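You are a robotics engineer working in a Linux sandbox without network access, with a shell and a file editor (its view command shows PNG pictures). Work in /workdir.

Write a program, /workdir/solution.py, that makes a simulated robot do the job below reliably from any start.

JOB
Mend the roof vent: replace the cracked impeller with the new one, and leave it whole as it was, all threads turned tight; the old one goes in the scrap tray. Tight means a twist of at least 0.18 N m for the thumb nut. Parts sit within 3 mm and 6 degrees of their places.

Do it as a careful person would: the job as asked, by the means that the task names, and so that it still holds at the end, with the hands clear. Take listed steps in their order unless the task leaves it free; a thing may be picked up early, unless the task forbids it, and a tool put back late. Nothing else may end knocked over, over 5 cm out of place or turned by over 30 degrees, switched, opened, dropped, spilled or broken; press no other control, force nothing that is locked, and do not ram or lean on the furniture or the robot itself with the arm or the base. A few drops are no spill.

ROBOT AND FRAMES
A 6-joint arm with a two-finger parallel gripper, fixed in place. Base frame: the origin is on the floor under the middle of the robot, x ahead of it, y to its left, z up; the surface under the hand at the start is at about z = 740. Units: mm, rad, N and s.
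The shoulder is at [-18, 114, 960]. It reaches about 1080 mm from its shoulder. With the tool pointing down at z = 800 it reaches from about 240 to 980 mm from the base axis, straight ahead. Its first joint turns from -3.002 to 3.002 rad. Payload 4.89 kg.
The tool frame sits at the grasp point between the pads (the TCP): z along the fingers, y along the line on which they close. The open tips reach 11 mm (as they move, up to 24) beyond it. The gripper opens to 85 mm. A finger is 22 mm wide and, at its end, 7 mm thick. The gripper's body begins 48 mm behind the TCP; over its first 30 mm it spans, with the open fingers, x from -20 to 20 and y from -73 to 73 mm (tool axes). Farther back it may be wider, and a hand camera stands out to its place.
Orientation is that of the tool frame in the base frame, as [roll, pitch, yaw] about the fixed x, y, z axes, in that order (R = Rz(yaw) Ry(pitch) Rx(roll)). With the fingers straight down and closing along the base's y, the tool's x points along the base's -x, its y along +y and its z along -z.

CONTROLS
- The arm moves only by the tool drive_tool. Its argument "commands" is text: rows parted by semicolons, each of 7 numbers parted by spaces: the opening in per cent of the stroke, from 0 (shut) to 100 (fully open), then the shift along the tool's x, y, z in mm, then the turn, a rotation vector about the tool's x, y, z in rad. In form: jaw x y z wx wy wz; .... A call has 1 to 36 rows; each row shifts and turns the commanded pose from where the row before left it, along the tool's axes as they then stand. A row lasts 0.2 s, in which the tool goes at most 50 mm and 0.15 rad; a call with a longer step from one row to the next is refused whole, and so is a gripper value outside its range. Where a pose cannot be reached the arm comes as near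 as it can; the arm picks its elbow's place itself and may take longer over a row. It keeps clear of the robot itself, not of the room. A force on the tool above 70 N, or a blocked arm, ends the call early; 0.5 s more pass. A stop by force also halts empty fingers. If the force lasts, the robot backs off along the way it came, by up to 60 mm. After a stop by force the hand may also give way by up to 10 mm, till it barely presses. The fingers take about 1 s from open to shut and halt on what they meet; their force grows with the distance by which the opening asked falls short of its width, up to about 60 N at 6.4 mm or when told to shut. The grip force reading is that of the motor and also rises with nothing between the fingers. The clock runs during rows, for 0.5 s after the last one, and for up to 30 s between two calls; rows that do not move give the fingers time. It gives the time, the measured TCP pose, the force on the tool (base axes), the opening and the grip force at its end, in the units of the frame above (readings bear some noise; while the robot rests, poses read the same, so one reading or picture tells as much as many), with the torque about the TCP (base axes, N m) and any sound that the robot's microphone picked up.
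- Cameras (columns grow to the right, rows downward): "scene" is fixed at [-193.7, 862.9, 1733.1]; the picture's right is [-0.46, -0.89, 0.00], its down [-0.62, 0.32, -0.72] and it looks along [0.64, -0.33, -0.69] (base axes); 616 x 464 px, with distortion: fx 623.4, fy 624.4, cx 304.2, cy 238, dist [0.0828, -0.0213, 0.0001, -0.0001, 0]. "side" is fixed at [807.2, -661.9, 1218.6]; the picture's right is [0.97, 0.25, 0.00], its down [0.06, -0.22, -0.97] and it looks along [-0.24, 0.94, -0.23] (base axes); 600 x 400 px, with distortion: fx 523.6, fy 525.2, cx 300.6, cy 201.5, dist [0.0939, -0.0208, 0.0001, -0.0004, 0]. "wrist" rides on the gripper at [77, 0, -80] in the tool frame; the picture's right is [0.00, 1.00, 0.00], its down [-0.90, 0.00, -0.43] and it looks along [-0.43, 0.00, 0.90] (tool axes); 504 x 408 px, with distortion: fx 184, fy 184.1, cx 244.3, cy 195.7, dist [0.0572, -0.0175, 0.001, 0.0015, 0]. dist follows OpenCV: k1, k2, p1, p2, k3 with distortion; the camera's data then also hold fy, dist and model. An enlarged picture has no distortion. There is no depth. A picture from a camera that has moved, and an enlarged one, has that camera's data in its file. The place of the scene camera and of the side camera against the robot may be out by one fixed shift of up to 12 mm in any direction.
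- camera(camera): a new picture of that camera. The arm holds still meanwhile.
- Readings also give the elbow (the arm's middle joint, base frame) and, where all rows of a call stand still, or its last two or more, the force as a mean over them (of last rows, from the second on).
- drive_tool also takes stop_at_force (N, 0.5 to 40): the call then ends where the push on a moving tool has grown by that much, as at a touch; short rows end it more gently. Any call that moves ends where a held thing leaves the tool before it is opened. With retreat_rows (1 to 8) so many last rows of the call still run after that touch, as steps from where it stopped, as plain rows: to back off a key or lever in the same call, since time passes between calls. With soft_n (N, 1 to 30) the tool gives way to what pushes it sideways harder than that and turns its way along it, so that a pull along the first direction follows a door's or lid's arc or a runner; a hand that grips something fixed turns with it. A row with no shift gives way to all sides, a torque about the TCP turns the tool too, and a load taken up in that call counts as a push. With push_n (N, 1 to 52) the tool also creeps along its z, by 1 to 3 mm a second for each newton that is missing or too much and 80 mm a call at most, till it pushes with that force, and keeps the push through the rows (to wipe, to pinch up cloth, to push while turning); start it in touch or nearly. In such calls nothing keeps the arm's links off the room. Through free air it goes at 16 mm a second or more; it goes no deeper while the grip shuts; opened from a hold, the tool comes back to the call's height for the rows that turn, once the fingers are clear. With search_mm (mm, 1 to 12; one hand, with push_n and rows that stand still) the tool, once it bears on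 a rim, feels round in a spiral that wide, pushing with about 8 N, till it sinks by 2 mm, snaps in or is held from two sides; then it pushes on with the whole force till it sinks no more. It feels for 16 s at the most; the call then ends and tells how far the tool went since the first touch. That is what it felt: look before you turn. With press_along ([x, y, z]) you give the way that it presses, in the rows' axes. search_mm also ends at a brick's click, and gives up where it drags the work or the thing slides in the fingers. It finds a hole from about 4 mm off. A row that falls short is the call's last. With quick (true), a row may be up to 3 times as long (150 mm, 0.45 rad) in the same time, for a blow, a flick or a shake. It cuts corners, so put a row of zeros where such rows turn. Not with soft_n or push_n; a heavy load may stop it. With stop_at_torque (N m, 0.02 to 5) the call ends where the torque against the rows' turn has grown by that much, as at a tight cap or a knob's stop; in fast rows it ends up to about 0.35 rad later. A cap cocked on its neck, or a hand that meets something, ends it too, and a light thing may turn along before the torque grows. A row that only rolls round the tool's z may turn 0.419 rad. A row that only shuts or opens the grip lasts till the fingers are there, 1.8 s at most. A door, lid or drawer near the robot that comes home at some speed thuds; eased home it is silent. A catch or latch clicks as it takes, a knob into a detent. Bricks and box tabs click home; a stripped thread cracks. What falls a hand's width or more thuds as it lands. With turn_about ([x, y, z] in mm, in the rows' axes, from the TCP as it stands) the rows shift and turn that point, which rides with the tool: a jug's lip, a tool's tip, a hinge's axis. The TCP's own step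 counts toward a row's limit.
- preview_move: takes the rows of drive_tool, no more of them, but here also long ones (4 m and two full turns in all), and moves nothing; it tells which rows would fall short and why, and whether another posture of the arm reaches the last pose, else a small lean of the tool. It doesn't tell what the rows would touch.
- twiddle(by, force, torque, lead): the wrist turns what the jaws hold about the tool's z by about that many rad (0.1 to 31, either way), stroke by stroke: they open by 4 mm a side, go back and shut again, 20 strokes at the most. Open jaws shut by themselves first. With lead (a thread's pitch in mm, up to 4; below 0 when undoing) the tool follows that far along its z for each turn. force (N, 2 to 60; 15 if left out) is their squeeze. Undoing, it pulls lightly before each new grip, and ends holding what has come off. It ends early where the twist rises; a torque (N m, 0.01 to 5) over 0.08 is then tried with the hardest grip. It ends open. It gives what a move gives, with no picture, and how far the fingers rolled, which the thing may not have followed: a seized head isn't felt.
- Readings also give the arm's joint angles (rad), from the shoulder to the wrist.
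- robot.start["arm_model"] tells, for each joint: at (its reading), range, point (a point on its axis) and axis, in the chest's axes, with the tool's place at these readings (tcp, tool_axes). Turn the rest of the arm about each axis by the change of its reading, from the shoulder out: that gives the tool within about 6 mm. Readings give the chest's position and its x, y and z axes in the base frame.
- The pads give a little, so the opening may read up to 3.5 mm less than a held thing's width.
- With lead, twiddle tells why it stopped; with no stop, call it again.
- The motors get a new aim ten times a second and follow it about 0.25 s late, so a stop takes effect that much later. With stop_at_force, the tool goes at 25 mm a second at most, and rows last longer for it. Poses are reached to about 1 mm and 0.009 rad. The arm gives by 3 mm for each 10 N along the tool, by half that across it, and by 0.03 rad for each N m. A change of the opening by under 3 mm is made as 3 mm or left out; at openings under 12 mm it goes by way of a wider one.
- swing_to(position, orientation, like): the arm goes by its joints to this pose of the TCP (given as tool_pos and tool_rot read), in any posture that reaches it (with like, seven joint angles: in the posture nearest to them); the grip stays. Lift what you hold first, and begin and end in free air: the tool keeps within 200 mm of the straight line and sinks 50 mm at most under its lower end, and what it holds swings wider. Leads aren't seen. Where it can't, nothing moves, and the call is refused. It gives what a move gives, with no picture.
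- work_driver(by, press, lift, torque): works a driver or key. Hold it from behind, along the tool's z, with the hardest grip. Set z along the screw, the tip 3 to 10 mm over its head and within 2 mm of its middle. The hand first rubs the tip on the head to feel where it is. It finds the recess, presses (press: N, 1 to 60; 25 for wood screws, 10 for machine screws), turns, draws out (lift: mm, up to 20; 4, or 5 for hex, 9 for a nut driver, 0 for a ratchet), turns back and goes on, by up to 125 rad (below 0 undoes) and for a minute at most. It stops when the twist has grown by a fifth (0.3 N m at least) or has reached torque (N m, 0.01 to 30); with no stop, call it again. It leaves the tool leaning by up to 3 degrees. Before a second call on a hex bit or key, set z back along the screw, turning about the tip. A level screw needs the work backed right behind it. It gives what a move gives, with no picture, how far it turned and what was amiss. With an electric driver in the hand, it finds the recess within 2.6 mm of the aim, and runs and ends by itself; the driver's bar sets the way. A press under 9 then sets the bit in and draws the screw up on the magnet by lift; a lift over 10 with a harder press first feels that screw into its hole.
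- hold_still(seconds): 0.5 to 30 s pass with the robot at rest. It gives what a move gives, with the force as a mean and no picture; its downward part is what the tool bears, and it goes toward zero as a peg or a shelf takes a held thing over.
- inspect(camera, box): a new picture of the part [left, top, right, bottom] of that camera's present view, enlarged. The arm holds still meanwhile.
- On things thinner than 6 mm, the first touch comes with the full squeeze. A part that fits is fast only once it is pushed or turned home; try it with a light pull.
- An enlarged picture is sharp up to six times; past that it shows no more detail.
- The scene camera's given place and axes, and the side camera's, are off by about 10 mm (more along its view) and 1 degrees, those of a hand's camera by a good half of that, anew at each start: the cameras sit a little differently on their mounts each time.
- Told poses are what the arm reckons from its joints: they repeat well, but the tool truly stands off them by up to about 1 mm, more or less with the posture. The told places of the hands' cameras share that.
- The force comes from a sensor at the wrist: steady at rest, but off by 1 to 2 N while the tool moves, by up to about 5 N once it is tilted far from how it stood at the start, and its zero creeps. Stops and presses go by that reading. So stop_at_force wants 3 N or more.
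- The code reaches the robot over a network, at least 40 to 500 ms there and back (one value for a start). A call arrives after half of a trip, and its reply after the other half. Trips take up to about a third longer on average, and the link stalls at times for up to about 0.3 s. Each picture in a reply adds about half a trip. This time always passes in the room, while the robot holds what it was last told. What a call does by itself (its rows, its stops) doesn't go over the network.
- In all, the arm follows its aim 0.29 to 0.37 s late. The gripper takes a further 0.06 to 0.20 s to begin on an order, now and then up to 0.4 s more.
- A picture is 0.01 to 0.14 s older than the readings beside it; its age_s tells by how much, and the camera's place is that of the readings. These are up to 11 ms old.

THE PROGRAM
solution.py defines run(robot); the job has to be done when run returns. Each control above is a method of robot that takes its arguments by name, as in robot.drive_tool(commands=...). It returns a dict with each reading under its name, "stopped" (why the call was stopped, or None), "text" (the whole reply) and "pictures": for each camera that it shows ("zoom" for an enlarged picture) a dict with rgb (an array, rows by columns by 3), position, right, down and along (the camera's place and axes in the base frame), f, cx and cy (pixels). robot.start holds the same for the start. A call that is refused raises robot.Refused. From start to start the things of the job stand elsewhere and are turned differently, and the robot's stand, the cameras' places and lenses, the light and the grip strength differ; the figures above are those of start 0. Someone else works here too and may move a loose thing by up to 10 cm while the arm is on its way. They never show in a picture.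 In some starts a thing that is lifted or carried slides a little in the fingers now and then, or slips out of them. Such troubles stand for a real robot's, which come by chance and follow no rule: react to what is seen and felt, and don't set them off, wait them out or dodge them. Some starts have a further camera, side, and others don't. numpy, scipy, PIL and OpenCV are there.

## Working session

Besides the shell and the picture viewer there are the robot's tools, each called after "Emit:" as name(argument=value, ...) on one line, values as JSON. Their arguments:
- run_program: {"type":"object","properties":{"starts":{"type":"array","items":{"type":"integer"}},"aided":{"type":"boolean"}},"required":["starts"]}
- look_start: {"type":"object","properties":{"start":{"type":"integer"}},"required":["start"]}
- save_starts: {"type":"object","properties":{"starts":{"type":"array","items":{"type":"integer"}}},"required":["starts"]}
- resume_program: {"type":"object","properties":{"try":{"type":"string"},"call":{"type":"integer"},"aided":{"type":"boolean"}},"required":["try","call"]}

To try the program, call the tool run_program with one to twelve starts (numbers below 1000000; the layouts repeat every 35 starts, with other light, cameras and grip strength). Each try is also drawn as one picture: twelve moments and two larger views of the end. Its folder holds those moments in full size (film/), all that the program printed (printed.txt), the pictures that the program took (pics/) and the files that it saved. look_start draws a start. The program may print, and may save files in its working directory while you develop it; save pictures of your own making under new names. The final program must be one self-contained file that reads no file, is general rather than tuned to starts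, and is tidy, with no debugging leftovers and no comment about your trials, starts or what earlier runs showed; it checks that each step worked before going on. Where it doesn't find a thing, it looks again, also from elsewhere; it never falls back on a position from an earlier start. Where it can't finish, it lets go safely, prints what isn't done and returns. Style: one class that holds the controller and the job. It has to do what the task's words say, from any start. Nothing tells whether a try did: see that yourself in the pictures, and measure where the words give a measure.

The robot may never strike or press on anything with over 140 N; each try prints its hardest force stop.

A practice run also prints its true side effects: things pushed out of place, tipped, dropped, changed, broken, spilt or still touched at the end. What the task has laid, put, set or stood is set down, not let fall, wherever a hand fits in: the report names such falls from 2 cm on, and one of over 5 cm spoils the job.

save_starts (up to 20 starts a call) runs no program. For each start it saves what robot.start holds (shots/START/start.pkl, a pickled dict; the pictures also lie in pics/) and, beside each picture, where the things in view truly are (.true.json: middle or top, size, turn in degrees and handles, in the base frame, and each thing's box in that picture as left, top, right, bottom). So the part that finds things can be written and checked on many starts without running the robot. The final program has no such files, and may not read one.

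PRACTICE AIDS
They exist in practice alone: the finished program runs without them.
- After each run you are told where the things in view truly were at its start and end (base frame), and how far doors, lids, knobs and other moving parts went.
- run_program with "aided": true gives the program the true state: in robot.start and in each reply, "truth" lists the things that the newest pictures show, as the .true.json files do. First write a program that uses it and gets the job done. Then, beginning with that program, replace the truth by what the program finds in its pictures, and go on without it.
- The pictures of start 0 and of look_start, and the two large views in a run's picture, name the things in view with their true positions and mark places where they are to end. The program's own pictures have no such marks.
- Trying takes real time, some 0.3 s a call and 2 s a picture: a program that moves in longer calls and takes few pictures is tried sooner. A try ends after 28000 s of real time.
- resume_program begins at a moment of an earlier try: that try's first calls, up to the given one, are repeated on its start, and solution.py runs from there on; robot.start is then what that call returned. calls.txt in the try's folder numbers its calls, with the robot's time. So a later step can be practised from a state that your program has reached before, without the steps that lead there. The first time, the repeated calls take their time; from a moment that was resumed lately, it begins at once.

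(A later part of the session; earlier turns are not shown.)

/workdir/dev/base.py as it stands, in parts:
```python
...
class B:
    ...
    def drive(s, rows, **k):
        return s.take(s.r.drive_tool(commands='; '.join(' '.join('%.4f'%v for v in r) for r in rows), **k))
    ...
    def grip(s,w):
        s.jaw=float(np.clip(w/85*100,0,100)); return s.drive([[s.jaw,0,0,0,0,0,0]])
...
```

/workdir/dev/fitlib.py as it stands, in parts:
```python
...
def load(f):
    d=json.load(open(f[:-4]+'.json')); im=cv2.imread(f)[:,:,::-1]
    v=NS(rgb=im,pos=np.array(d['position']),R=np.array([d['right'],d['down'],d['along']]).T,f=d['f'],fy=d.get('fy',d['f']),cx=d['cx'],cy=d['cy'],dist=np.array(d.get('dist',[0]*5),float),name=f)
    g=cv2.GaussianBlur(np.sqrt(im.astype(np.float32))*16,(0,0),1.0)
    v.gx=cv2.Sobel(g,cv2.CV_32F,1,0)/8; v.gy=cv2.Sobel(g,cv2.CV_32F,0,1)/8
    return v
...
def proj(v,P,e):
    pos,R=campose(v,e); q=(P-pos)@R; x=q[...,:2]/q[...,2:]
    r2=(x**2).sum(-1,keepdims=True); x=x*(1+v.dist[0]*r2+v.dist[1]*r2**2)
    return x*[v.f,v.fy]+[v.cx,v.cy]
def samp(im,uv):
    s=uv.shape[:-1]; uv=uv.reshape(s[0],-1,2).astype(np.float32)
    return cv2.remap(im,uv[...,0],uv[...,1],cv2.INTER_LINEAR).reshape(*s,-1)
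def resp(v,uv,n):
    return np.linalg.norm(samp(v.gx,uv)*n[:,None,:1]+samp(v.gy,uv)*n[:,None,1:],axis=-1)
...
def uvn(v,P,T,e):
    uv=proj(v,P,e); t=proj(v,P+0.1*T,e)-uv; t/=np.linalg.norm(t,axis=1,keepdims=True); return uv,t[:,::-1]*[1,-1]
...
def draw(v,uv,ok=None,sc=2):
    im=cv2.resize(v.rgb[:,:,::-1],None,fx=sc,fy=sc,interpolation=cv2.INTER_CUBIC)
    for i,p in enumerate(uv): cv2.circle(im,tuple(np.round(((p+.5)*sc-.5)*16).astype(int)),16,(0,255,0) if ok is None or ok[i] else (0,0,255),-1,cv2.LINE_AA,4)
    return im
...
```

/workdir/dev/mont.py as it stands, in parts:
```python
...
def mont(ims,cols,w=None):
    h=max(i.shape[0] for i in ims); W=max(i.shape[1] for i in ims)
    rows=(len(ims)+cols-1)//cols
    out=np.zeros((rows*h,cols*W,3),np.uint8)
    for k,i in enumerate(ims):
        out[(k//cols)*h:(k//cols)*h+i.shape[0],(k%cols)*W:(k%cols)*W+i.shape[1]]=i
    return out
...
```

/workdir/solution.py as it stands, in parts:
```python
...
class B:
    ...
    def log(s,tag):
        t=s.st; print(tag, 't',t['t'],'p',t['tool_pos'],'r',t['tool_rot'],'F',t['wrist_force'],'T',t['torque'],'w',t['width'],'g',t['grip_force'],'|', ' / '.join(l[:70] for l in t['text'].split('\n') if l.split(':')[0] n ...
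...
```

View /workdir/dev/a.png

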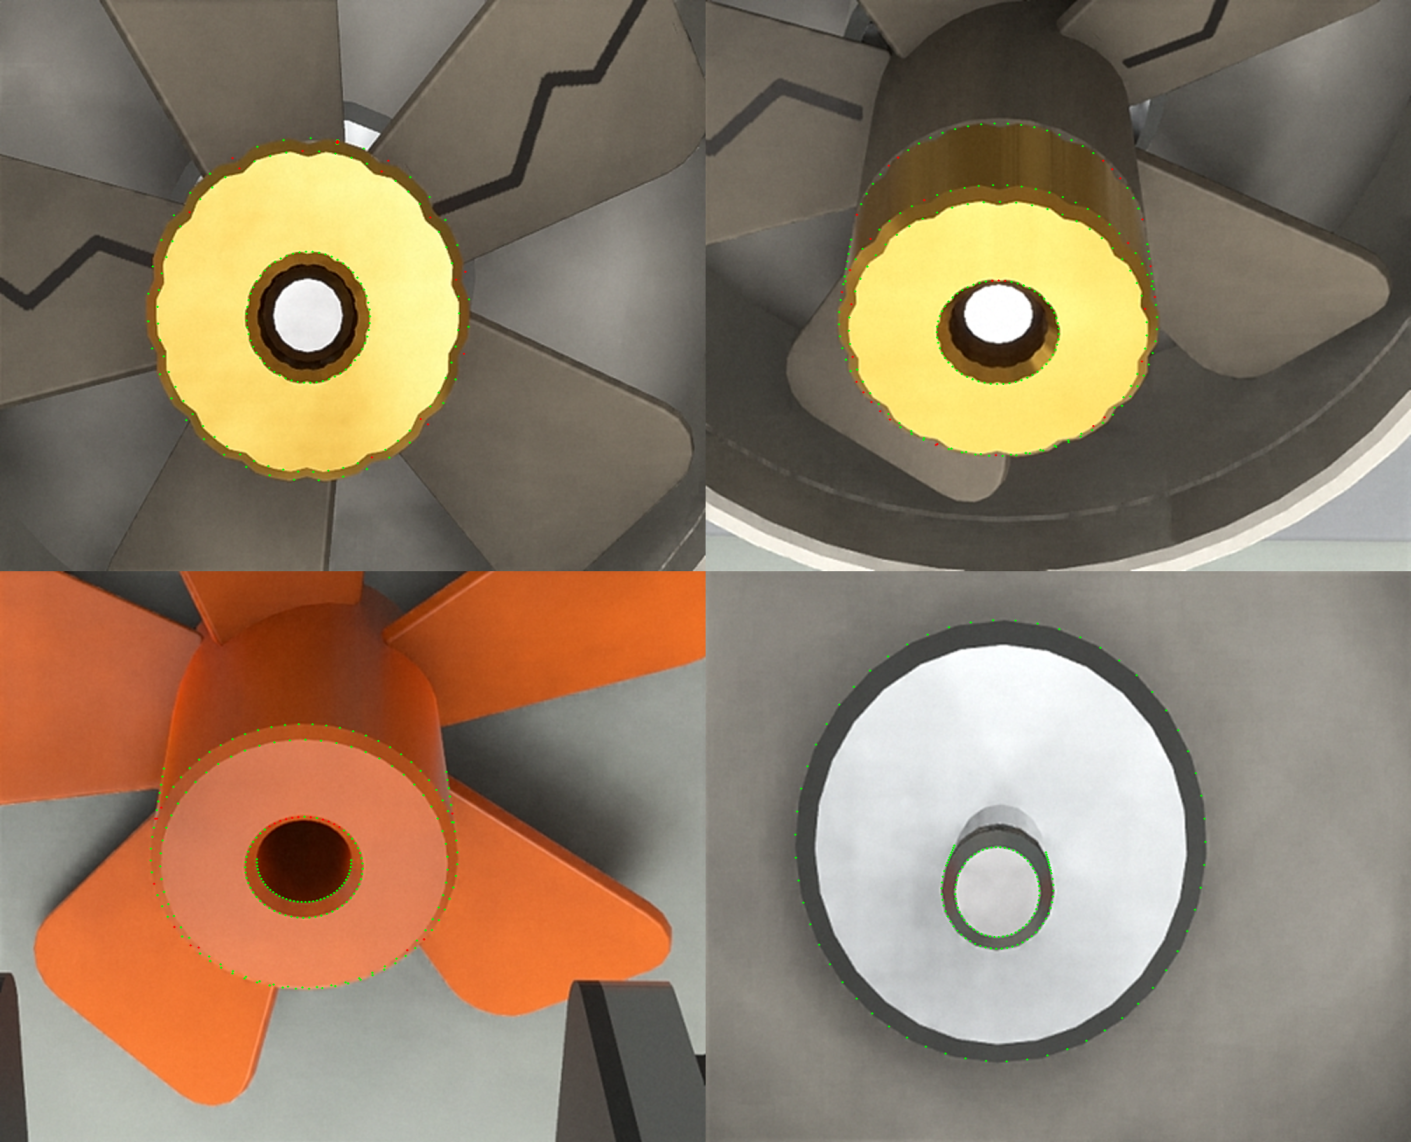

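```bash
cd /workdir; cat > dev/t3.py <<'E'
import sys; sys.path.insert(0,'dev')
from fitlib import *; from mont import mont
from scipy.optimize import differential_evolution
e=np.r_[1.02,-2.69,-4.25,np.radians([0.41,-0.21,-0.71])]
vs=[(load('runs/008_start1/pics/147_zoom.png'),np.array([357.3,740.1,778])),(load('runs/008_start1/pics/178_zoom.png'),np.array([492.2,612.2,814]))]
def blades(al,h,w0,w1,r1,yaw):
    a=np.array([14,w0]); b=np.array([r1,w1]); s=np.linspace(.2,.8,7)[:,None]
    side=a+(b-a)*s; tip=np.c_[np.full(5,r1),np.linspace(-.6,.6,5)*w1]
    p=np.vstack([side,side*[1,-1],tip]); t=np.vstack([np.tile(b-a,(7,1)),np.tile((b-a)*[1,-1],(7,1)),np.tile([0,1],(5,1))]); t=t/np.linalg.norm(t,axis=1,keepdims=True)
    M=np.array([[1,0,0],[0,np.cos(al),np.sin(al)]]); p=p@M+[0,0,h]; t=t@M
    Rs=Ro.from_euler('z',yaw+np.arange(5)*2*np.pi/5).as_matrix()
    return np.vstack([p@R.T for R in Rs]),np.vstack([t@R.T for R in Rs])
for v,_ in vs:
    g=cv2.GaussianBlur(((v.rgb[...,0].astype(float)-v.rgb[...,2])>70).astype(np.float32)*100,(0,0),2); v.gx=cv2.Sobel(g,cv2.CV_32F,1,0)/8; v.gy=cv2.Sobel(g,cv2.CV_32F,0,1)/8
def sc(x):
    s=0
    for i,(v,p) in enumerate(vs):
        P,T=blades(*x[:5],x[5+i]); uv,n=uvn(v,P+p,T,e); s+=resp(v,uv[:,None],n).mean()
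    return -s
r=differential_evolution(sc,[(-.7,.7),(-32,-22),(4,12),(10,20),(42,48),(-1.3,0),(-1.3,0)],seed=1,maxiter=300,tol=1e-4)
print(r.x,np.degrees(r.x[[0,5,6]]),r.fun)
ims=[draw(v,proj(v,blades(*r.x[:5],r.x[5+i])[0]+p,e),sc=1) for i,(v,p) in enumerate(vs)]
for s,c in ((1,(491.4,611.6)),(28,(704,541))):
    v=load(sorted(glob.glob(f'runs/012_start{s}/pics/*wrist.png'))[1])
    u,w=np.meshgrid(np.arange(-500,500,2.),np.arange(300,-520,-2.))
    P=np.stack([c[0]+.7071*(u+w),c[1]+.7071*(w-u),740+0*u],-1)
    im=samp(np.ascontiguousarray(v.rgb[...,::-1]),proj(v,P,np.zeros(6)))
    for k in range(0,500,50): cv2.line(im,(k,0),(k,8),(0,0,255)); cv2.line(im,(0,k),(8,k),(0,0,255))
    ims.append(im)
cv2.imwrite('dev/a.png',mont(ims,4))
E
python3 dev/t3.py
```

```text
[  0.39 -28.32   8.72  16.79  45.97  -0.95  -0.98] [ 22.59 -54.33 -56.05] -33.595416322389525
```

View /workdir/dev/a.png

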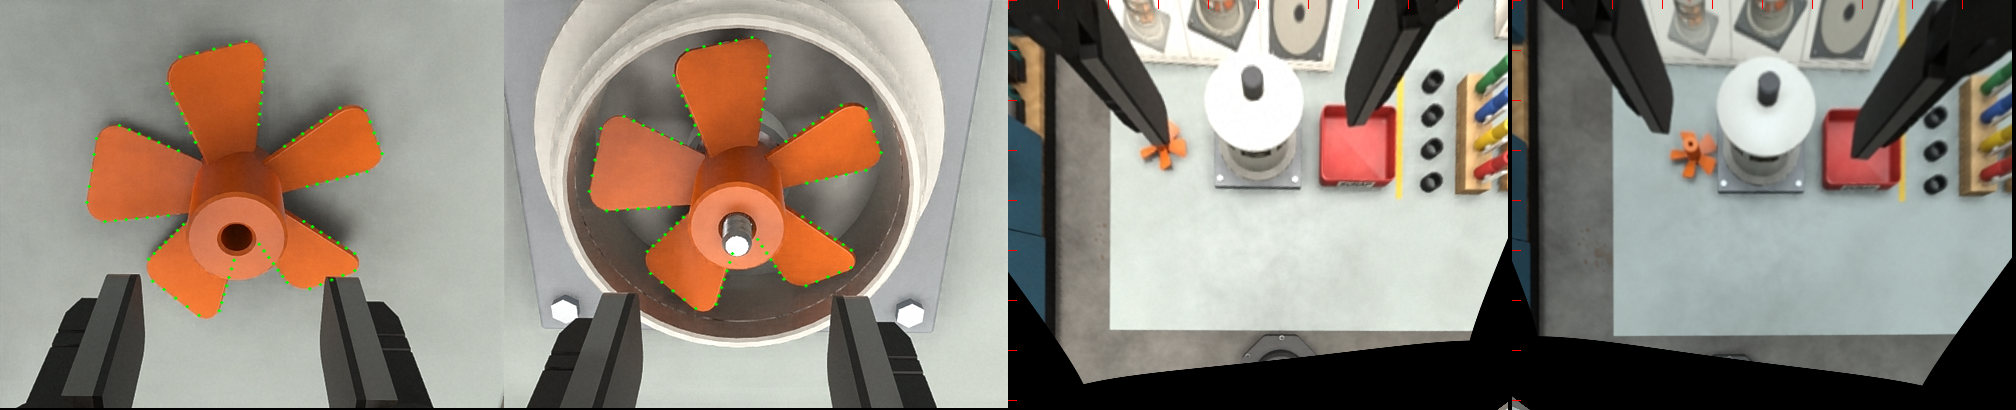

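```bash
cd /workdir; cat > dev/e10.py <<'E'
def run(robot):
    b=B(robot); b.jaw=0
    def T(tag): print(tag,b.st['tool_rot'][2],b.st['torque'][2],b.st['wrist_force'][2],b.st['stopped'] and b.st['stopped'][:150],b.st.get('heard'))
    b.grip(38); T('open'); b.drive([[b.jaw,0,0,0,0,0,-0.4]]*8); b.grip(0); T('shut')
    for i in range(4): b.drive([[0,0,0,0,0,0,0.02]]); T('cw')
    b.drive([[0,0,0,0,0,0,-0.05]]); T('ccw'); b.drive([[0,0,0,0,0,0,-0.05]]); T('ccw'); b.drive([[0,0,0,0,0,0,-0.05]]); T('ccw')
    for step in (0.05,0.1,0.2):
        b.drive([[0,0,0,0,0,0,-0.3]]*4); T('back')
        b.drive([[0,0,0,0,0,0,step]]*36,stop_at_torque=0.08); T('stop %g'%step)
    for i in range(14):
        b.drive([[0,0,0,0,0,0,0.06]]); T('more')
    print(robot.preview_move(commands='0 0 0 -50 0 0 0'))
    print(robot.preview_move(commands='0 0 0 -900 0 0 0')['text'])
    print(list(b.st))
    open('x.txt','w').write('hi')
E
cat dev/base.py dev/e10.py > solution.py
```

```text
(no output)
```

Emit:
resume_program(try="010_start1", call=343)

```text
start 1: the program ran to its end; ended at 759 s after 32 calls; force stops 0; side effects: rv nut is still touched; picture: runs/013_start1/film.png
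truly, at the start (base frame, mm): new impeller middle [357.0, 739.0, 759.0], turned -54.0 degrees; vent cowl middle [491.0, 612.0, 831.0], turned -45.0 degrees; cracked impeller middle [492.0, 611.0, 795.0], turned -45.0 degrees; scrap top [619.0, 470.0, 744.0], turned -45.0 degrees
truly, at the end (base frame, mm): new impeller middle [492.0, 611.0, 795.0], turned -56.0 degrees; thumb nut middle [491.0, 612.0, 821.0], turned -35.0 degrees; vent cowl middle [393.0, 428.0, 782.0], turned -44.0 degrees; cracked impeller middle [620.0, 469.0, 763.0], turned -39.0 degrees; scrap top [619.0, 470.0, 744.0], turned -45.0 degrees; scrap tray middle [619.0, 470.0, 755.0], turned -45.0 degrees; leaflet middle [626.0, 832.0, 873.0], turned -47.0 degrees; lock collar middle [733.0, 365.0, 748.0], turned -45.0 degrees; lock collar middle [779.0, 412.0, 748.0], turned -45.0 degrees; lock collar middle [686.0, 318.0, 748.0], turned -45.0 degrees; lock collar middle [826.0, 458.0, 748.0], turned -45.0 degrees; yellow valve middle [783.0, 303.0, 779.0], turned -45.0 degrees; blue valve middle [822.0, 341.0, 779.0], turned -45.0 degrees; red valve middle [745.0, 264.0, 779.0], turned -45.0 degrees; valve holder middle [806.0, 325.0, 751.0], turned -45.0 degrees; green valve middle [860.0, 379.0, 779.0], turned -45.0 degrees
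open 2.929 -0.02 0.9 None None
shut -0.159 -0.14 1.2 None None
cw -0.173 0.12 0.3 None None
cw -0.187 0.19 0.3 None None
cw -0.206 0.26 0.9 None None
cw -0.224 0.33 -0.3 None None
ccw -0.197 -0.24 1.0 None None
ccw -0.143 -0.09 -0.5 None None
ccw -0.085 -0.05 0.4 None None
back 0.697 -0.04 -0.6 None None
stop 0.05 -0.154 -0.15 0.9 stopped in row 19: the torque grew by the amount asked; the commanded pose is now the measured one None
back 0.698 -0.04 -0.5 None None
stop 0.1 -0.18 -0.2 0.9 stopped in row 11: the torque grew by the amount asked; the commanded pose is now the measured one None
back 0.702 -0.05 0.3 None None
stop 0.2 -0.189 -0.25 0.6 stopped in row 7: the torque grew by the amount asked; the commanded pose is now the measured one None
more -0.227 0.34 0.5 None None
more -0.281 0.45 -0.1 None None
more -0.338 0.51 0.4 None None
more -0.396 0.62 0.7 None None
more -0.457 0.55 -0.1 None None
more -0.522 0.44 0.3 None None
more -0.583 0.37 0.3 None None
more -0.648 0.26 -0.2 None None
more -0.708 0.18 0.2 None None
more -0.771 0.09 0.6 None None
more -0.833 0.18 0.6 None None
more -0.883 0.41 0.1 None None
more -0.937 0.64 0.9 None None
more -1.0 0.52 0.1 None None
{'stopped': None, 'text': 'every row is in reach', 'every row is in reach': '', 'pictures': {}}
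would fall short: row 1 (row 1: joint 3 at its end (1 is at the shoulder); short by 508.0 mm and 0.0 rad; no clear posture reaches the last pose from here)
['stopped', 'text', 't', 'tool_pos', 'tool_rot', 'wrist_force', 'torque', 'width', 'grip_force', 'joint angles', 'elbow', "joints allow a turn about the tool's z of", 'chest position', 'chest axes', 'pictures']
```

```bash
cd /workdir; ls runs/013_start1
```

```text
calls.txt
film
film.png
printed.txt
solution.py
x.txt
```

```bash
cd /workdir; cat > dev/main.py <<'E'
"""Mend the roof vent: cowl off, nut off, impellers swapped, nut tight, cowl snapped on.

Lengths are in mm, angles in rad, poses are 4 x 4 matrices in the base frame. A part's own
frame sits in the middle of its top face, with z up along its axis.
"""
from collections import namedtuple
from itertools import product
from types import SimpleNamespace

import cv2
import numpy as np
from numpy.linalg import inv, norm
from scipy.optimize import least_squares
from scipy.spatial.transform import Rotation

# radius and height: the whole part. waist: the width of the cylinder that is gripped. bite: how
# far the fingertips reach down it. rings: its circular edges as (radius, height, the half that
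# shows). hues: its colour in degrees, or None for dull and dark.
Part = namedtuple("Part", "name radius height waist bite rings hues")
BORED_TOP = ((13, 0, "all"), (14, -1.1, "all"), (5.3, 0, "all"), (4.3, -1.1, "far"))
KNOB = ((13.1, 0, "all"), (14.9, -2.2, "far"), (14.9, -21.4, "near"))
ORANGE, BRASS, RED = (9, 30), (31, 65), (-20, 9)
COWL = Part("cowl", 74, 85, 30, 19, KNOB, None)
NUT = Part("thumb nut", 14, 13, 28, 11, BORED_TOP + ((14, -12.5, "near"),), BRASS)
OLD = Part("cracked impeller", 47, 38, 28, 16, BORED_TOP, None)
NEW = Part("new impeller", 47, 38, 28, 16, BORED_TOP, ORANGE)
COWL_RIM = -36.4
BLADE_GAP = 2 * np.pi / 5
BLADE_ROOT, BLADE_TIP, BLADE_LEVEL, BLADE_TWIST = (14, 8.7), (46, 16.8), -28.3, 0.394

# Heights over the bench: the top of each part in its place, and the vent's own features.
SEAT = {COWL: 133, NUT: 87, OLD: 74, NEW: 74}
SPINDLE_TIP, THREAD_START, HOUSING_TOP, PLATE_TOP = 84, 81.3, 60, 10
HOUSING_RADIUS = 66
TRAY_SIDE, TRAY_RIM, TRAY_FLOOR = 140, 30, 4
PITCH = 1.25
TIGHT = 0.32  # N m

STROKE = 85
SWING = 2.7  # the wrist's roll to either side of its middle
MAX_STRETCH = 808  # from shoulder to wrist, short of a straight elbow
HAND = np.array([(x * s, y * t, z) for s in (-1, 1) for t in (-1, 1)
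                 for x, y, z in ((11, 30, 23), (15, 50, -15), (20, 64, -45))]
                + [(x, y, -58) for x in (60, 100) for y in (-20, 20)])
TOOL_DOWN = np.diag([-1.0, 1.0, -1.0, 1.0])
UP = np.array([0.0, 0.0, 1.0])
HEADROOM = 15
CELL = 4
ATTEMPTS = 6


def pose_of(position=(0, 0, 0), turn=(0, 0, 0)):
    """The pose with this position and rotation vector."""
    pose = np.eye(4)
    pose[:3, :3] = Rotation.from_rotvec(turn).as_matrix()
    pose[:3, 3] = position
    return pose


def raised(pose, height):
    return pose_of(height * UP) @ pose


def apply(pose, points):
    return points @ pose[:3, :3].T + pose[:3, 3]


def wrap(angle, period=2 * np.pi):
    return (angle + period / 2) % period - period / 2


def tilt_and_yaw(pose):
    """Splits a rotation into a yaw and the level rotation vector that tilts it afterwards."""
    axis = np.cross(UP, pose[:3, 2])
    tilt = axis * np.arctan2(norm(axis), pose[2, 2]) / max(norm(axis), 1e-9)
    level = pose_of(turn=-tilt) @ pose
    return tilt, np.arctan2(level[1, 0], level[0, 0])


def tilt_of(pose):
    return norm(tilt_and_yaw(pose)[0])


def yaw_of(pose):
    return tilt_and_yaw(pose)[1]


def tip_reach(width):
    """How far the fingertips stand beyond the TCP at this opening."""
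    return np.interp(width, (0, 28, 40, 60, 85), (24, 23.5, 22.3, 19, 11))


def arc(radius, height, angles):
    """Points and tangents of a level circle."""
    cos, sin, zero = np.cos(angles), np.sin(angles), np.zeros_like(angles)
    return np.c_[radius * cos, radius * sin, height + zero], np.c_[-sin, cos, zero]


def line(start, end, count):
    """Points and tangents of a straight edge, short of its corners."""
    start, span = np.asarray(start, float), np.subtract(end, start)
    shares = np.linspace(0.2, 0.8, count)[:, None]
    return start + shares * span, np.tile(span / norm(span), (count, 1))


def project(view, points):
    seen = apply(inv(view.pose), points)
    flat = seen[..., :2] / np.maximum(seen[..., 2:], 1)
    square = np.minimum((flat ** 2).sum(-1, keepdims=True), 4)
    return flat * (1 + view.dist[0] * square + view.dist[1] * square ** 2) * view.f + view.centre


def sample(image, pixels):
    """The image at a two-dimensional array of pixels."""
    return cv2.remap(image, pixels.astype(np.float32), None, cv2.INTER_LINEAR)


def has_hue(rgb, hues):
    hsv = cv2.cvtColor(rgb.astype(np.float32) / 255, cv2.COLOR_RGB2HSV)
    hue = wrap(hsv[..., 0], 360)
    return (hue > hues[0]) & (hue <= hues[1]) & (hsv[..., 1] > 0.33) & (hsv[..., 2] > 0.12)


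class VentRepair:
    """The arm's controller, its eyes and the job. A step that fails raises RuntimeError."""

    def __init__(self, robot):
        self.robot = robot
        self.read(robot.start)
        self.aim = self.tool.copy()  # the commanded pose
        self.opening = 100.0
        self.arm_axis = np.add(robot.start["chest position"], robot.start["arm_model"]["point"][0])
        self.mount = np.eye(4)  # the wrist camera's true pose in its told one
        self.lenses = {name: self.view_of(name, picture)
                       for name, picture in robot.start["pictures"].items()}
        self.told_mount = inv(self.tool) @ self.lenses["wrist"].told
        self.bench = 740.0
        self.vent = None  # the spindle's axis, at the height of the bench
        self.tray = None
        self.where = {}  # each part's last known pose
        self.held = None
        self.grip = None  # the held part's pose in the tool frame
        self.floor = None  # map of the free bench
        self.blade_yaw = None
        self.fastened = set()

    # ---- Arm ----

    def read(self, reply):
        self.reply = reply
        self.tool = pose_of(reply["tool_pos"],
                            Rotation.from_euler("xyz", reply["tool_rot"]).as_rotvec())
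        self.width = reply["width"]
        self.thrust = reply["wrist_force"][2]
        self.twist = reply["torque"][2]

    def follow(self, path, **guard):
        """Runs through the poses, one a row. Returns whether it was stopped on the way."""
        for first in range(0, len(path), 36):
            poses = [self.aim] + path[first:first + 36]
            rows = []
            for before, after in zip(poses, poses[1:]):
                step = inv(before) @ after
                row = [self.opening, *step[:3, 3], *Rotation.from_matrix(step[:3, :3]).as_rotvec()]
                rows.append(" ".join(f"{value:.5f}" for value in row))
            self.read(self.robot.drive_tool(commands="; ".join(rows), **guard))
            self.aim = poses[-1].copy()
            stopped = self.reply["stopped"] or ""
            if "row's line" in stopped:
                way = np.linspace(poses[0][:3, 3], poses[-1][:3, 3], 500)
                self.aim[:3, 3] = way[norm(way - self.tool[:3, 3], axis=1).argmin()]
            elif stopped or "out of reach" in self.reply["text"]:
                self.aim = self.tool.copy()
            if self.held and self.width < self.held.waist / 4:
                part, self.held = self.held, None
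                self.where[part] = self.tool @ self.grip
                raise RuntimeError(f"the {part.name} slipped out of the fingers")
            if stopped:
                return True
        return False

    def rest(self):
        self.follow([self.aim] * 3)

    def jaws(self, width):
        self.opening = 100 * width / STROKE
        self.follow([self.aim])

    def facing(self, position):
        """The heading of the arm's plane with the wrist over this position."""
        x, y = (position - self.arm_axis)[:2]
        return np.arctan2(y, x) - np.arcsin(134 / max(np.hypot(x, y), 200))

    def stretch(self, pose):
        """The distance from the shoulder to the first wrist joint at this tool pose."""
        wrist = pose[:3, 3] - 242 * pose[:3, 2]
        facing = self.facing(wrist)
        ahead = np.array([np.cos(facing), np.sin(facing), 0])
        lean = np.arctan2(pose[:3, 2] @ ahead, -pose[2, 2])
        wrist -= self.arm_axis
        return np.hypot(wrist @ ahead - 100 * np.cos(lean), wrist[2] - 100 * np.sin(lean))

    def within_reach(self, pose):
        """The pose, leaning outward about the TCP as far as it takes to reach it."""
        facing = self.facing(pose[:3, 3])
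        for lean in np.arange(0, 0.8, 0.02):
            leaning = pose_of(turn=lean * np.array([np.sin(facing), -np.cos(facing), 0])) @ pose
            leaning[:3, 3] = pose[:3, 3]
            if self.stretch(leaning) <= MAX_STRETCH:
                return leaning
        raise RuntimeError("a place is out of reach")

    def pointing_down(self, position, roll=0.0, lean=0.0):
        """The tool at this position, its camera toward the robot unless it is rolled."""
        heading = self.facing(position) + roll
        return pose_of(position, heading * UP) @ pose_of(turn=(0, -lean, 0)) @ TOOL_DOWN

    def roll_of(self, pose):
        return wrap(yaw_of(pose @ TOOL_DOWN) - self.facing(pose[:3, 3]))

    def leg(self, start, end):
        """Poses from start to end, eased in and out, with the wrist inside its range."""
        ends = np.array([[*pose[:3, 3], *tilt_and_yaw(pose @ TOOL_DOWN)[0],
                          self.facing(pose[:3, 3]) + self.roll_of(pose)] for pose in (start, end)])
        span = ends[1] - ends[0]
        rows = max(norm(span[:3]) / 28, (norm(span[3:6]) + abs(span[6])) / 0.11)
        shares = np.linspace(0, 1, int(rows) + 3)[1:]
        shares -= 0.3 * np.sin(2 * np.pi * shares) / (2 * np.pi)
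        return [pose_of(state[:3], state[3:6]) @ pose_of(turn=state[6] * UP) @ TOOL_DOWN
                for state in ends[0] + shares[:, None] * span]

    def move(self, *stations):
        """Goes through free air by way of the stations and comes to rest at the last."""
        path = [self.aim]
        for station in stations:
            path += self.leg(path[-1], station)
        goal = path[-1]
        path = path[1:]
        for _ in range(3):
            if self.follow(path + [goal] * 2):
                raise RuntimeError("the arm was stopped: " + self.reply["stopped"])
            miss = inv(self.aim) @ self.tool
            if norm(self.tool[:3, 3] - goal[:3, 3]) < 2:
                turn = Rotation.from_matrix(miss[:3, :3]).as_rotvec()
                self.aim = self.aim @ pose_of(0.2 * miss[:3, 3], 0.2 * turn)
                return
            self.rest()
            if norm(self.tool[:3, 3] - self.aim[:3, 3]) > 2:
                self.aim = self.tool.copy()
            path = self.leg(self.aim, goal)
        raise RuntimeError("the arm did not get to its goal")

    def travel_height(self):
        """The TCP's height at which the hand and its load pass over everything."""
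        tops = [pose[2, 3] for part, pose in self.where.items() if part != self.held]
        top = max(tops + [self.bench + (SPINDLE_TIP if self.where else SEAT[COWL])])
        hang = self.tool[2, 3] - self.underside() if self.held else tip_reach(0)
        return top + hang + HEADROOM

    def travel(self, goal):
        """Goes up, across and down to the goal; straight there if it lies above or below."""
        stations = []
        if norm(goal[:2, 3] - self.aim[:2, 3]) > 20:
            height = self.travel_height()
            stations = [raised(pose, height - pose[2, 3]) for pose in (self.aim, goal)
                        if pose[2, 3] < height - 1]
        self.move(*map(self.within_reach, stations + [goal]))

    def feel(self, shift, step=1.5):
        """Shifts the hand slowly until it touches something. Returns whether it did."""
        shares = np.linspace(0, 1, int(norm(shift) / step) + 2)[1:]
        return self.follow([pose_of(share * shift) @ self.aim for share in shares], stop_at_force=4)

    def nudge(self, height):
        """Aims higher or lower, whatever the hand bears on, and reads the force at rest."""
        shares = np.linspace(0, 1, int(abs(height) / 2) + 2)[1:]
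        self.follow([raised(self.aim, share * height) for share in (*shares, 1, 1)])

    def spin(self, angle, step, pitch=0.0, axis=None, **guard):
        """Turns the hand anticlockwise, seen from above, about its own axis or the one given."""
        axis = self.aim @ TOOL_DOWN if axis is None else axis
        offset = inv(axis) @ self.aim
        angles = np.linspace(0, angle, int(abs(angle) / step) + 2)[1:]
        return self.follow([axis @ pose_of(pitch * a / (2 * np.pi) * UP, a * UP) @ offset
                            for a in angles], **guard)

    # ---- Pictures ----

    def view_of(self, camera, picture):
        told = np.eye(4)
        told[:3] = np.array([picture[key] for key in ("right", "down", "along", "position")]).T
        return SimpleNamespace(
            camera=camera, rgb=np.ascontiguousarray(picture["rgb"]), told=told,
            pose=told @ self.mount if camera == "wrist" else told,
            f=np.array([picture["f"], picture.get("fy", picture["f"])]),
            centre=np.array([picture["cx"], picture["cy"]]), dist=picture.get("dist", (0, 0)))

    def look(self, camera="wrist"):
        return self.view_of(camera, self.robot.camera(camera=camera)["pictures"][camera])

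    def zoom(self, camera, point, radius):
        """An enlarged view of the ball with this radius about the point, with its edges."""
        lens = self.lenses[camera]
        if camera == "wrist":
            lens.pose = self.tool @ self.told_mount @ self.mount
        size = np.array(lens.rgb.shape[1::-1])
        depth = max(apply(inv(lens.pose), point)[2], radius)
        half = size / 2 * np.clip(2 * lens.f[1] * radius / depth / size[1], 1 / 7, 1)
        middle = np.clip(project(lens, point), half, size - half)
        box = [int(round(value)) for value in (*(middle - half), *(middle + half))]
        view = self.view_of(camera, self.robot.inspect(camera=camera, box=box)["pictures"]["zoom"])
        return self.with_edges(view)

    @staticmethod
    def with_edges(view):
        """Adds the colour structure tensor, as (xx, yy, xy), and the level of its noise."""
        smooth = cv2.GaussianBlur(16 * np.sqrt(view.rgb.astype(np.float32)), (0, 0), 1.2)
        dx, dy = (cv2.Sobel(smooth, cv2.CV_32F, *order) / 8 for order in ((1, 0), (0, 1)))
        view.tensor = np.dstack([(dx * dx).sum(2), (dy * dy).sum(2), (dx * dy).sum(2)])
        view.noise = 2.5 * np.median(view.tensor[..., :2].sum(2)) + 0.2
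        return view

    def in_sight(self, view, points):
        """Which of the points are in the picture and not behind the gripper."""
        pixels = project(view, points)
        shown = ((pixels > 3) & (pixels < np.array(view.rgb.shape[1::-1]) - 4)).all(-1)
        if view.camera != "wrist":
            return shown
        eye = apply(inv(self.tool), view.pose[:3, 3])
        rays = apply(inv(self.tool), points) - eye
        for plane in (13, 0, -13):
            share = (plane - eye[0]) / np.minimum(rays[..., 0], -1e-6)
            aside = abs(eye[1] + share * rays[..., 1]) - self.width / 2
            behind = tip_reach(self.width) + 2 - eye[2] - share * rays[..., 2]
            shown &= ~((share < 1) & (behind > 0) & ((aside > -0.7) | (behind > 50))
                       & (aside < 16 + 1.3 * behind))
        return shown

    def top_view(self, view, centre, height, reach):
        """Grid points on a level square, their colours in the view, and which of them show."""
        steps = np.arange(-reach, reach + 1, CELL, dtype=float)
        points = np.dstack([*np.meshgrid(centre[0] + steps, centre[1] + steps),
                            np.full((len(steps),) * 2, height)])
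        return points, sample(view.rgb, project(view, points)), self.in_sight(view, points)

    # ---- Fitting a part's edges to a picture ----

    @staticmethod
    def core_edges(part, eye):
        """Points and tangents of the edges of the gripped cylinder, seen from the eye."""
        toward, distance = np.arctan2(eye[1], eye[0]), np.hypot(eye[0], eye[1])
        edges = []
        for radius, height, half in part.rings:
            near = np.arccos(min(radius / distance, 1))
            span = {"all": (0, 6.15), "near": (-0.9 * near, 0.9 * near),
                    "far": (near, 2 * np.pi - near)}[half]
            if span[1] > span[0]:
                count = int((span[1] - span[0]) * np.sqrt(radius) * 2) + 2
                edges.append(arc(radius, height, toward + np.linspace(*span, count)))
        radius = part.waist / 2
        if distance > 2 * radius:
            flanks = toward + np.arccos(radius / distance) * np.array([-1, 1])
            edges += [line(top, top - part.bite * UP, 6) for top in arc(radius, -1, flanks)[0]]
        return edges

    @staticmethod
    def outer_edges(part, eye):
        """The same for the cowl's rim or an impeller's blades."""
        if part == NUT:
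            return []
        if part == COWL:
            return [arc(part.radius, COWL_RIM, np.arange(0, 6.28, 0.07))]
        corners = np.array([(r, side * w, 0) for (r, w), side in
                            ((BLADE_ROOT, -1), (BLADE_TIP, -1), (BLADE_TIP, 1), (BLADE_ROOT, 1))])
        edges = []
        for angle in np.arange(5) * BLADE_GAP:
            blade = pose_of(BLADE_LEVEL * UP, angle * UP) @ pose_of(turn=(BLADE_TWIST, 0, 0))
            outline = apply(blade, corners)
            edges += [line(start, end, 8) for start, end in zip(outline, outline[1:])]
        points, tangents = map(np.vstack, zip(*edges))
        to_hub_top = (eye - points) * (-points[:, 2:] / (eye[2] - points[:, 2:]))
        shown = np.all([norm((points + share * to_hub_top)[:, :2], axis=1) > part.waist / 2 + 1
                        for share in (0.25, 0.5, 0.75, 1)], axis=0)
        return [(points[shown], tangents[shown])]

    def outline(self, view, part, pose, core=True, outer=True):
        """The visible edge points of a part at this pose, with their pixels and normals."""
        eye = apply(inv(pose), view.pose[:3, 3])
        edges = (self.core_edges(part, eye) if core else []) + (
            self.outer_edges(part, eye) if outer else [])
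        points, tangents = map(np.vstack, zip(*edges))
        shown = self.in_sight(view, apply(pose, points))
        points, tangents = points[shown], tangents[shown]
        pixels = project(view, apply(pose, points))
        along = project(view, apply(pose, points + 0.1 * tangents)) - pixels
        normals = along[:, ::-1] * (1, -1) / (norm(along, axis=1, keepdims=True) + 1e-9)
        return points, pixels, normals

    @staticmethod
    def snap(view, pixels, normals, window):
        """The way along each normal to the nearest clear edge; nan where there is none."""
        if not len(pixels):
            return np.zeros(0)
        offsets = np.arange(-window - 1, window + 1.1, 0.5)
        tensor = sample(view.tensor, pixels[:, None] + offsets[:, None] * normals[:, None])
        x, y = normals.T
        across = np.einsum("nkc,cn->nk", tensor, [x * x, y * y, 2 * x * y])
        left, middle, right = across[:, :-2], across[:, 1:-1], across[:, 2:]
        peak = ((middle > left) & (middle >= right) & (middle > view.noise)
                & (middle > 0.7 * tensor[:, 1:-1, :2].sum(2)))
        exact = offsets[1:-1] + 0.25 * (right - left) / np.maximum(2 * middle - left - right, 1e-9)
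        merit = peak * middle / (middle + 4 * view.noise) / (1 + (offsets[1:-1] / window) ** 2)
        best = np.arange(len(pixels)), merit.argmax(1)
        return np.where(peak[best], exact[best], np.nan)

    def refine(self, view, part, pose, windows, outer):
        """Draws the pose onto the picture's edges. Returns it with its matches and quality."""
        for window in windows:
            points, pixels, normals = self.outline(view, part, pose, outer=outer)
            offsets = self.snap(view, pixels, normals, window)
            good = np.isfinite(offsets)
            if good.sum() < 30:
                return None
            points, normals = points[good], normals[good]
            pixels = pixels[good] + offsets[good, None] * normals

            def misfit(change):
                moved = apply(pose @ pose_of(change[:3], change[3:]), points)
                return np.r_[((project(view, moved) - pixels) * normals).sum(1),
                             change * (0.02, 0.02, 0.02, 2, 2, 2)]

            solution = least_squares(misfit, np.zeros(6), loss="cauchy", f_scale=window / 3,
                                     x_scale="jac", max_nfev=12)
            pose = pose @ pose_of(solution.x[:3], solution.x[3:])
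        tolerance = max(1.0, 0.3 * view.f[0] / norm(pose[:3, 3] - view.pose[:3, 3]))
        quality = (abs(solution.fun[:-6]) < tolerance).sum() / len(good)
        return SimpleNamespace(pose=pose, quality=quality, view=view,
                               points=points, pixels=pixels, normals=normals)

    def placings(self, view, part, guess):
        """The likeliest poses of the part's core anywhere in the picture, near the guess's."""
        xx, yy, xy = cv2.split(view.tensor)
        field = np.dstack([xx - yy, 2 * xy]) / (xx + yy + 4 * view.noise)[..., None]
        field = cv2.GaussianBlur(field.astype(np.float32), (0, 0), 2)[::2, ::2].copy()
        eye, found = view.pose[:3, 3], []
        for scale, *tilt in product((0.86, 0.93, 1, 1.07, 1.15), (-0.3, 0, 0.3), (-0.3, 0, 0.3)):
            pose = guess @ pose_of(turn=(*tilt, 0))
            pose[:3, 3] = eye + scale * (guess[:3, 3] - eye)
            _, pixels, normals = self.outline(view, part, pose, outer=False)
            if len(pixels) < 40:
                continue
            corner = pixels.min(0)
            cells = np.rint((pixels - corner) / 2).astype(int)
            stencil = np.zeros((*(cells.max(0)[::-1] + 1), 2), np.float32)
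            x, y = normals.T
            np.add.at(stencil, (cells[:, 1], cells[:, 0]), np.c_[x * x - y * y, 2 * x * y])
            _, score, _, best = cv2.minMaxLoc(cv2.matchTemplate(field, stencil, cv2.TM_CCORR))
            depth = apply(inv(view.pose), pose[:3, 3])[2]
            pose[:3, 3] += view.pose[:3, :2] @ ((2 * np.array(best) - corner) * depth / view.f)
            found.append((score / len(pixels), pose))
        return [pose for _, pose in sorted(found, key=lambda entry: -entry[0])[:5]]

    def with_blades_turned(self, view, part, pose):
        """The pose, turned about its axis to where the blades' edges fit best."""
        def fitting(turned):
            _, pixels, normals = self.outline(view, part, turned, core=False)
            return np.isfinite(self.snap(view, pixels, normals, 3)).sum()

        angles = np.linspace(-BLADE_GAP / 2, BLADE_GAP / 2, 36, endpoint=False)
        return max((pose @ pose_of(turn=angle * UP) for angle in angles), key=fitting)

    def colour_suits(self, view, part, pose):
        points = apply(pose, np.vstack([arc(radius, height, np.arange(0, 6.28, 0.3))[0]
                                        for radius, height in ((9, 0), (13.5, -3))]))
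        rgb = sample(view.rgb, project(view, points)[None])
        if part.hues:
            return has_hue(rgb, part.hues).mean() > 0.3
        return has_hue(rgb, (RED[0], BRASS[1])).mean() < 0.3

    def match(self, view, part, guess):
        """The best fit of the part in an enlarged view, or None if it does not show."""
        fits = []
        for pose in self.placings(view, part, guess):
            fit = self.refine(view, part, pose, (5, 3, 2), outer=False)
            if fit and part != NUT:
                pose = fit.pose if part == COWL else self.with_blades_turned(view, part, fit.pose)
                fit = self.refine(view, part, pose, (9, 5, 3, 2), outer=True)
            if fit and self.colour_suits(view, part, fit.pose):
                fits.append(fit)
                if fit.quality > 0.8:
                    break
        best = max(fits, key=lambda fit: fit.quality, default=None)
        return best if best and best.quality > 0.55 else None

    def sight(self, part, guess, slack, camera="wrist"):
        """Looks for the part within the slack of the guessed pose, without moving."""
        middle = apply(guess, -0.4 * part.height * UP)
        return self.match(self.zoom(camera, middle, part.radius + slack), part, guess)

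    # ---- Finding things ----

    def blobs(self, view, part, centre, reach):
        """Poses at which the view's colours suggest the part, the likeliest first."""
        height = self.bench + (SEAT[COWL] if self.vent is None else part.height)
        points, rgb, shown = self.top_view(view, centre, height - 0.15 * part.height, reach)
        radius = part.waist / 2 if part == COWL else part.radius
        if part.hues:
            mask = has_hue(rgb, part.hues)
        else:
            grey = cv2.cvtColor(rgb, cv2.COLOR_RGB2GRAY)
            around = cv2.medianBlur(grey, int(4 * radius / CELL) * 2 + 1)
            mask = (grey < (0.55 if part == COWL else 0.8) * around) & ~has_hue(rgb, (-180, 180))
        offsets = np.arange(-2.5 * radius, 2.5 * radius + 1, CELL)
        distance = np.hypot(*np.meshgrid(offsets, offsets)) / radius
        inside, outside = distance < 0.9, (distance > 1.4) & (distance < 2.5)
        score = cv2.filter2D((mask & shown).astype(np.float32), -1,
                             inside / inside.sum() - outside / outside.sum())
        peaks = (score > 0.2) & (score == cv2.dilate(score, np.ones((15, 15))))
        places = points[peaks][np.argsort(
            norm(points[peaks][:, :2] - centre[:2], axis=1) / 1000 - score[peaks])]
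        return [pose_of((x, y, height)) for x, y, _ in places[:5]]

    def lookouts(self):
        """Yields views of the work place: the fixed cameras' and the hand's from many sides."""
        if self.vent is None:
            yield self.look("scene")
            start = self.facing(self.tool[:3, 3])
            places = [self.arm_axis * (1, 1, 0) + (600 * np.cos(a), 600 * np.sin(a), 0)
                      for a in start + np.array([0.2, 0.7, -0.3, 1.2, -0.8])]
            stations = [(place + (self.bench + 320) * UP, 0) for place in places]
        else:
            stations = [(self.beside_vent(ahead, left, height), roll) for ahead, left, height, roll
                        in ((-90, 0, 240, 0), (0, 130, 200, 0), (0, -130, 200, 0),
                            (-10, 0, 200, SWING), (-220, 150, 240, 0), (-220, -150, 240, 0))]
        for position, roll in stations:
            self.travel(self.pointing_down(position, roll))
            yield self.look()
        yield self.look("scene")

    def beside_vent(self, ahead, left, height):
        """A position by the vent, counted along and across the arm's line to it."""
        x, y = (self.vent - self.arm_axis)[:2]
        return apply(pose_of(self.vent, np.arctan2(y, x) * UP), np.array([ahead, left, height]))

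    def search(self, part):
        """Yields rough poses of the part, looking from one place after another."""
        for view in self.lookouts():
            centre = self.arm_axis if self.vent is None else self.vent
            if part in self.where:
                centre = self.where[part][:3, 3]
            for guess in self.blobs(view, part, centre, 1100 if self.vent is None else 450):
                fit = self.sight(part, guess, 25, view.camera)
                if fit:
                    yield fit.pose
                    break

    def examine(self, part, guess):
        """Brings the hand over the guess and measures the part there. None if it isn't there."""
        for _ in range(3):
            self.travel(self.hover(part, guess))
            fit = self.sight(part, guess, 16)
            if not fit:
                return None
            shift, guess = norm(fit.pose[:3, 3] - guess[:3, 3]), fit.pose
            if shift < 10:
                return guess
        return None

    def find(self, part):
        """Measures the part where it was last, or else searches; the hand ends over it."""
        self.jaws(part.waist + 16)
        last = self.where.get(part)
        pose = None if last is None else self.examine(part, last)
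        if pose is None:
            poses = (self.examine(part, guess) for guess in self.search(part))
            pose = next((pose for pose in poses if pose is not None), None)
        if pose is None:
            raise RuntimeError(f"the {part.name} is nowhere to be seen")
        if last is not None and part in (COWL, NUT):
            pose = pose @ pose_of(turn=(yaw_of(last) - yaw_of(pose)) * UP)
        self.where[part] = pose
        return pose

    def spot_tray(self, view):
        """Notes the tray's pose on the bench if the view shows it. Returns whether it does."""
        red, shown = True, True
        for height in (0, TRAY_RIM):
            points, rgb, visible = self.top_view(view, self.vent, self.bench + height, 440)
            if self.held and view.camera == "wrist":
                load = apply(self.tool @ self.grip, BLADE_LEVEL * UP) - view.pose[:3, 3]
                rays = points - view.pose[:3, 3]
                visible &= norm(np.cross(rays, load), axis=2) > self.held.radius * norm(rays, axis=2)
            red, shown = red & has_hue(rgb, RED), shown & visible
        votes = (np.where(red, 1, -0.5) * shown).astype(np.float32)
        x, y = np.meshgrid(*[np.arange(-120, 121, CELL)] * 2)
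        found = []
        for yaw in np.arange(0, np.pi / 2, 0.05):
            edge = np.maximum(abs(x * np.cos(yaw) + y * np.sin(yaw)),
                              abs(y * np.cos(yaw) - x * np.sin(yaw))) - TRAY_SIDE / 2
            stencil = (edge < 0) * 1.0 - ((edge > 0) & (edge < 14))
            _, score, _, cell = cv2.minMaxLoc(cv2.filter2D(votes, -1, stencil))
            found.append((score / (edge < 0).sum(), cell[::-1], yaw))
        score, cell, yaw = max(found)
        if score > 0.3:
            self.tray = pose_of((*points[cell][:2], self.bench), yaw * UP)
        return score > 0.3

    def find_tray(self):
        if not self.spot_tray(self.look()) and not any(map(self.spot_tray, self.lookouts())):
            raise RuntimeError("the scrap tray is nowhere to be seen")

    def survey(self):
        """Maps how much bare bench there is about each point near the vent."""
        self.travel(self.pointing_down(self.beside_vent(-150, 0, 280)))
        view = self.look()
        self.spot_tray(view)
        points, rgb, shown = self.top_view(view, self.vent, self.bench, 480)
        tone = cv2.GaussianBlur(np.log(rgb.astype(np.float32) + 10), (0, 0), 1.3)
        plain = shown & (np.hypot(*np.gradient(tone, axis=(0, 1))).max(2) < 0.022)
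        _, labels = cv2.connectedComponents(plain.astype(np.uint8), connectivity=4)
        near = plain & (norm(points - self.vent, axis=2) < 280)
        bare = labels == np.bincount(labels[near], minlength=2)[1:].argmax() + 1
        self.floor = points, CELL * cv2.distanceTransform(bare.astype(np.uint8), cv2.DIST_L2, 5)

    def clear_spot(self, part):
        """The point of the bench nearest the vent with room for the part and the hand."""
        points, room = self.floor
        wanted = part.radius + 45
        merit = np.minimum(room, wanted) - 0.05 * norm(points - self.vent, axis=2)
        distance = norm((points - self.arm_axis)[..., :2], axis=2)
        merit[(room < part.radius + 12) | (distance < 380) | (distance > 860)] = -np.inf
        if not np.isfinite(merit.max()):
            raise RuntimeError(f"there is no room to put the {part.name} down")
        return points[np.unravel_index(merit.argmax(), merit.shape)]

    def block_spot(self, spot, radius):
        points, room = self.floor
        self.floor = points, np.minimum(room, norm(points - spot, axis=2) - radius)

    # ---- Measuring the vent and the wrist camera ----

    def adjust(self, fits, top=None):
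        """Solves for the camera's mount and the knob's place; top is its height, if felt."""
        def misfit(values):
            mount, errors = pose_of(values[:3], values[3:6]), []
            for fit in fits:
                fit.view.pose = fit.view.told @ mount
                pixels = project(fit.view, fit.points @ levelled[id(fit)].T + values[6:])
                errors.append(((pixels - fit.pixels) * fit.normals).sum(1))
            errors = np.concatenate(errors)
            return np.r_[errors / np.sqrt(1 + abs(errors)), values[:3] / 10, values[3:6] * 50,
                         0 if top is None else 100 * (values[8] - top)]

        levelled = {id(fit): pose_of(turn=yaw_of(fit.pose) * UP)[:3, :3] for fit in fits}
        solution = least_squares(misfit, np.r_[np.zeros(6), fits[0].pose[:3, 3]], x_scale="jac")
        if np.median(abs(solution.fun)) > 0.8:
            raise RuntimeError("the views of the cowl do not agree")
        self.mount = pose_of(solution.x[:3], solution.x[3:6])
        return solution.x[6:]

    def measure_vent(self):
        """Views the cowl from all round and feels its knob: gives the vent, bench and mount."""
        self.jaws(STROKE)
        for rough in self.search(COWL):
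            guess = pose_of((*rough[:2, 3], self.bench + SEAT[COWL]))
            self.travel(self.pointing_down(guess[:3, 3] + 100 * UP))
            fit = self.sight(COWL, guess, 50)
            if fit:
                break
        else:
            raise RuntimeError("the vent is nowhere to be seen")
        knob, fits = fit.pose[:3, 3], []
        for left, height, roll, lean in ((40, 75, 0, 0), (-40, 75, 0, 0), (0, 50, 0, 0.3),
                                         (0, 45, 2.1, 0), (0, 45, 0, 0), (0, 45, -2.1, 0)):
            station = self.pointing_down(knob + height * UP, roll, lean) @ pose_of((0, left, 0))
            self.move(self.within_reach(station))
            fits.append(self.sight(COWL, pose_of(knob), 20))
        fits = [fit for fit in fits if fit]
        if len(fits) < 5:
            raise RuntimeError("the cowl did not show from all sides")
        knob = self.adjust(fits)
        self.jaws(0)
        self.move(self.within_reach(self.pointing_down(knob + (tip_reach(0) + 15) * UP)))
        touched = self.feel(-30 * UP)
        top = self.tool[2, 3] - tip_reach(0)
        self.move(self.within_reach(raised(self.aim, 25)))
        if not touched:
            raise RuntimeError("the fingers did not meet the cowl's knob")
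        knob = self.adjust(fits, top)
        self.bench = top - SEAT[COWL]
        self.vent = np.array([*knob[:2], self.bench])
        self.where[COWL] = pose_of(knob)

    # ---- Handling parts ----

    def off_axis(self, pose):
        return norm(pose[:2, 3] - self.vent[:2])

    def seated(self, part, pose):
        return (self.off_axis(pose) < 2.5 and tilt_of(pose) < 0.07
                and abs(pose[2, 3] - self.bench - SEAT[part]) < 1.6)

    def underside(self):
        """The height of the held part's foot."""
        return apply(self.tool @ self.grip, -self.held.height * UP)[2]

    def clearance(self, part, tool):
        """The least distance from the hand to the known things, other than this part."""
        things = [(*self.vent[:2], HOUSING_RADIUS, self.bench + HOUSING_TOP)]
        for other, pose in self.where.items():
            if other != part:
                x, y, top = pose[:3, 3]
                things += [(x, y, other.waist / 2, top), (x, y, other.radius, top - 21)]
        if self.tray is not None:
            for along, side in product(np.linspace(-68, 68, 12), (-68, 68)):
                for point in ((along, side, 0), (side, along, 0)):
                    things.append((*apply(self.tray, np.array(point))[:2], 4, self.bench + TRAY_RIM))
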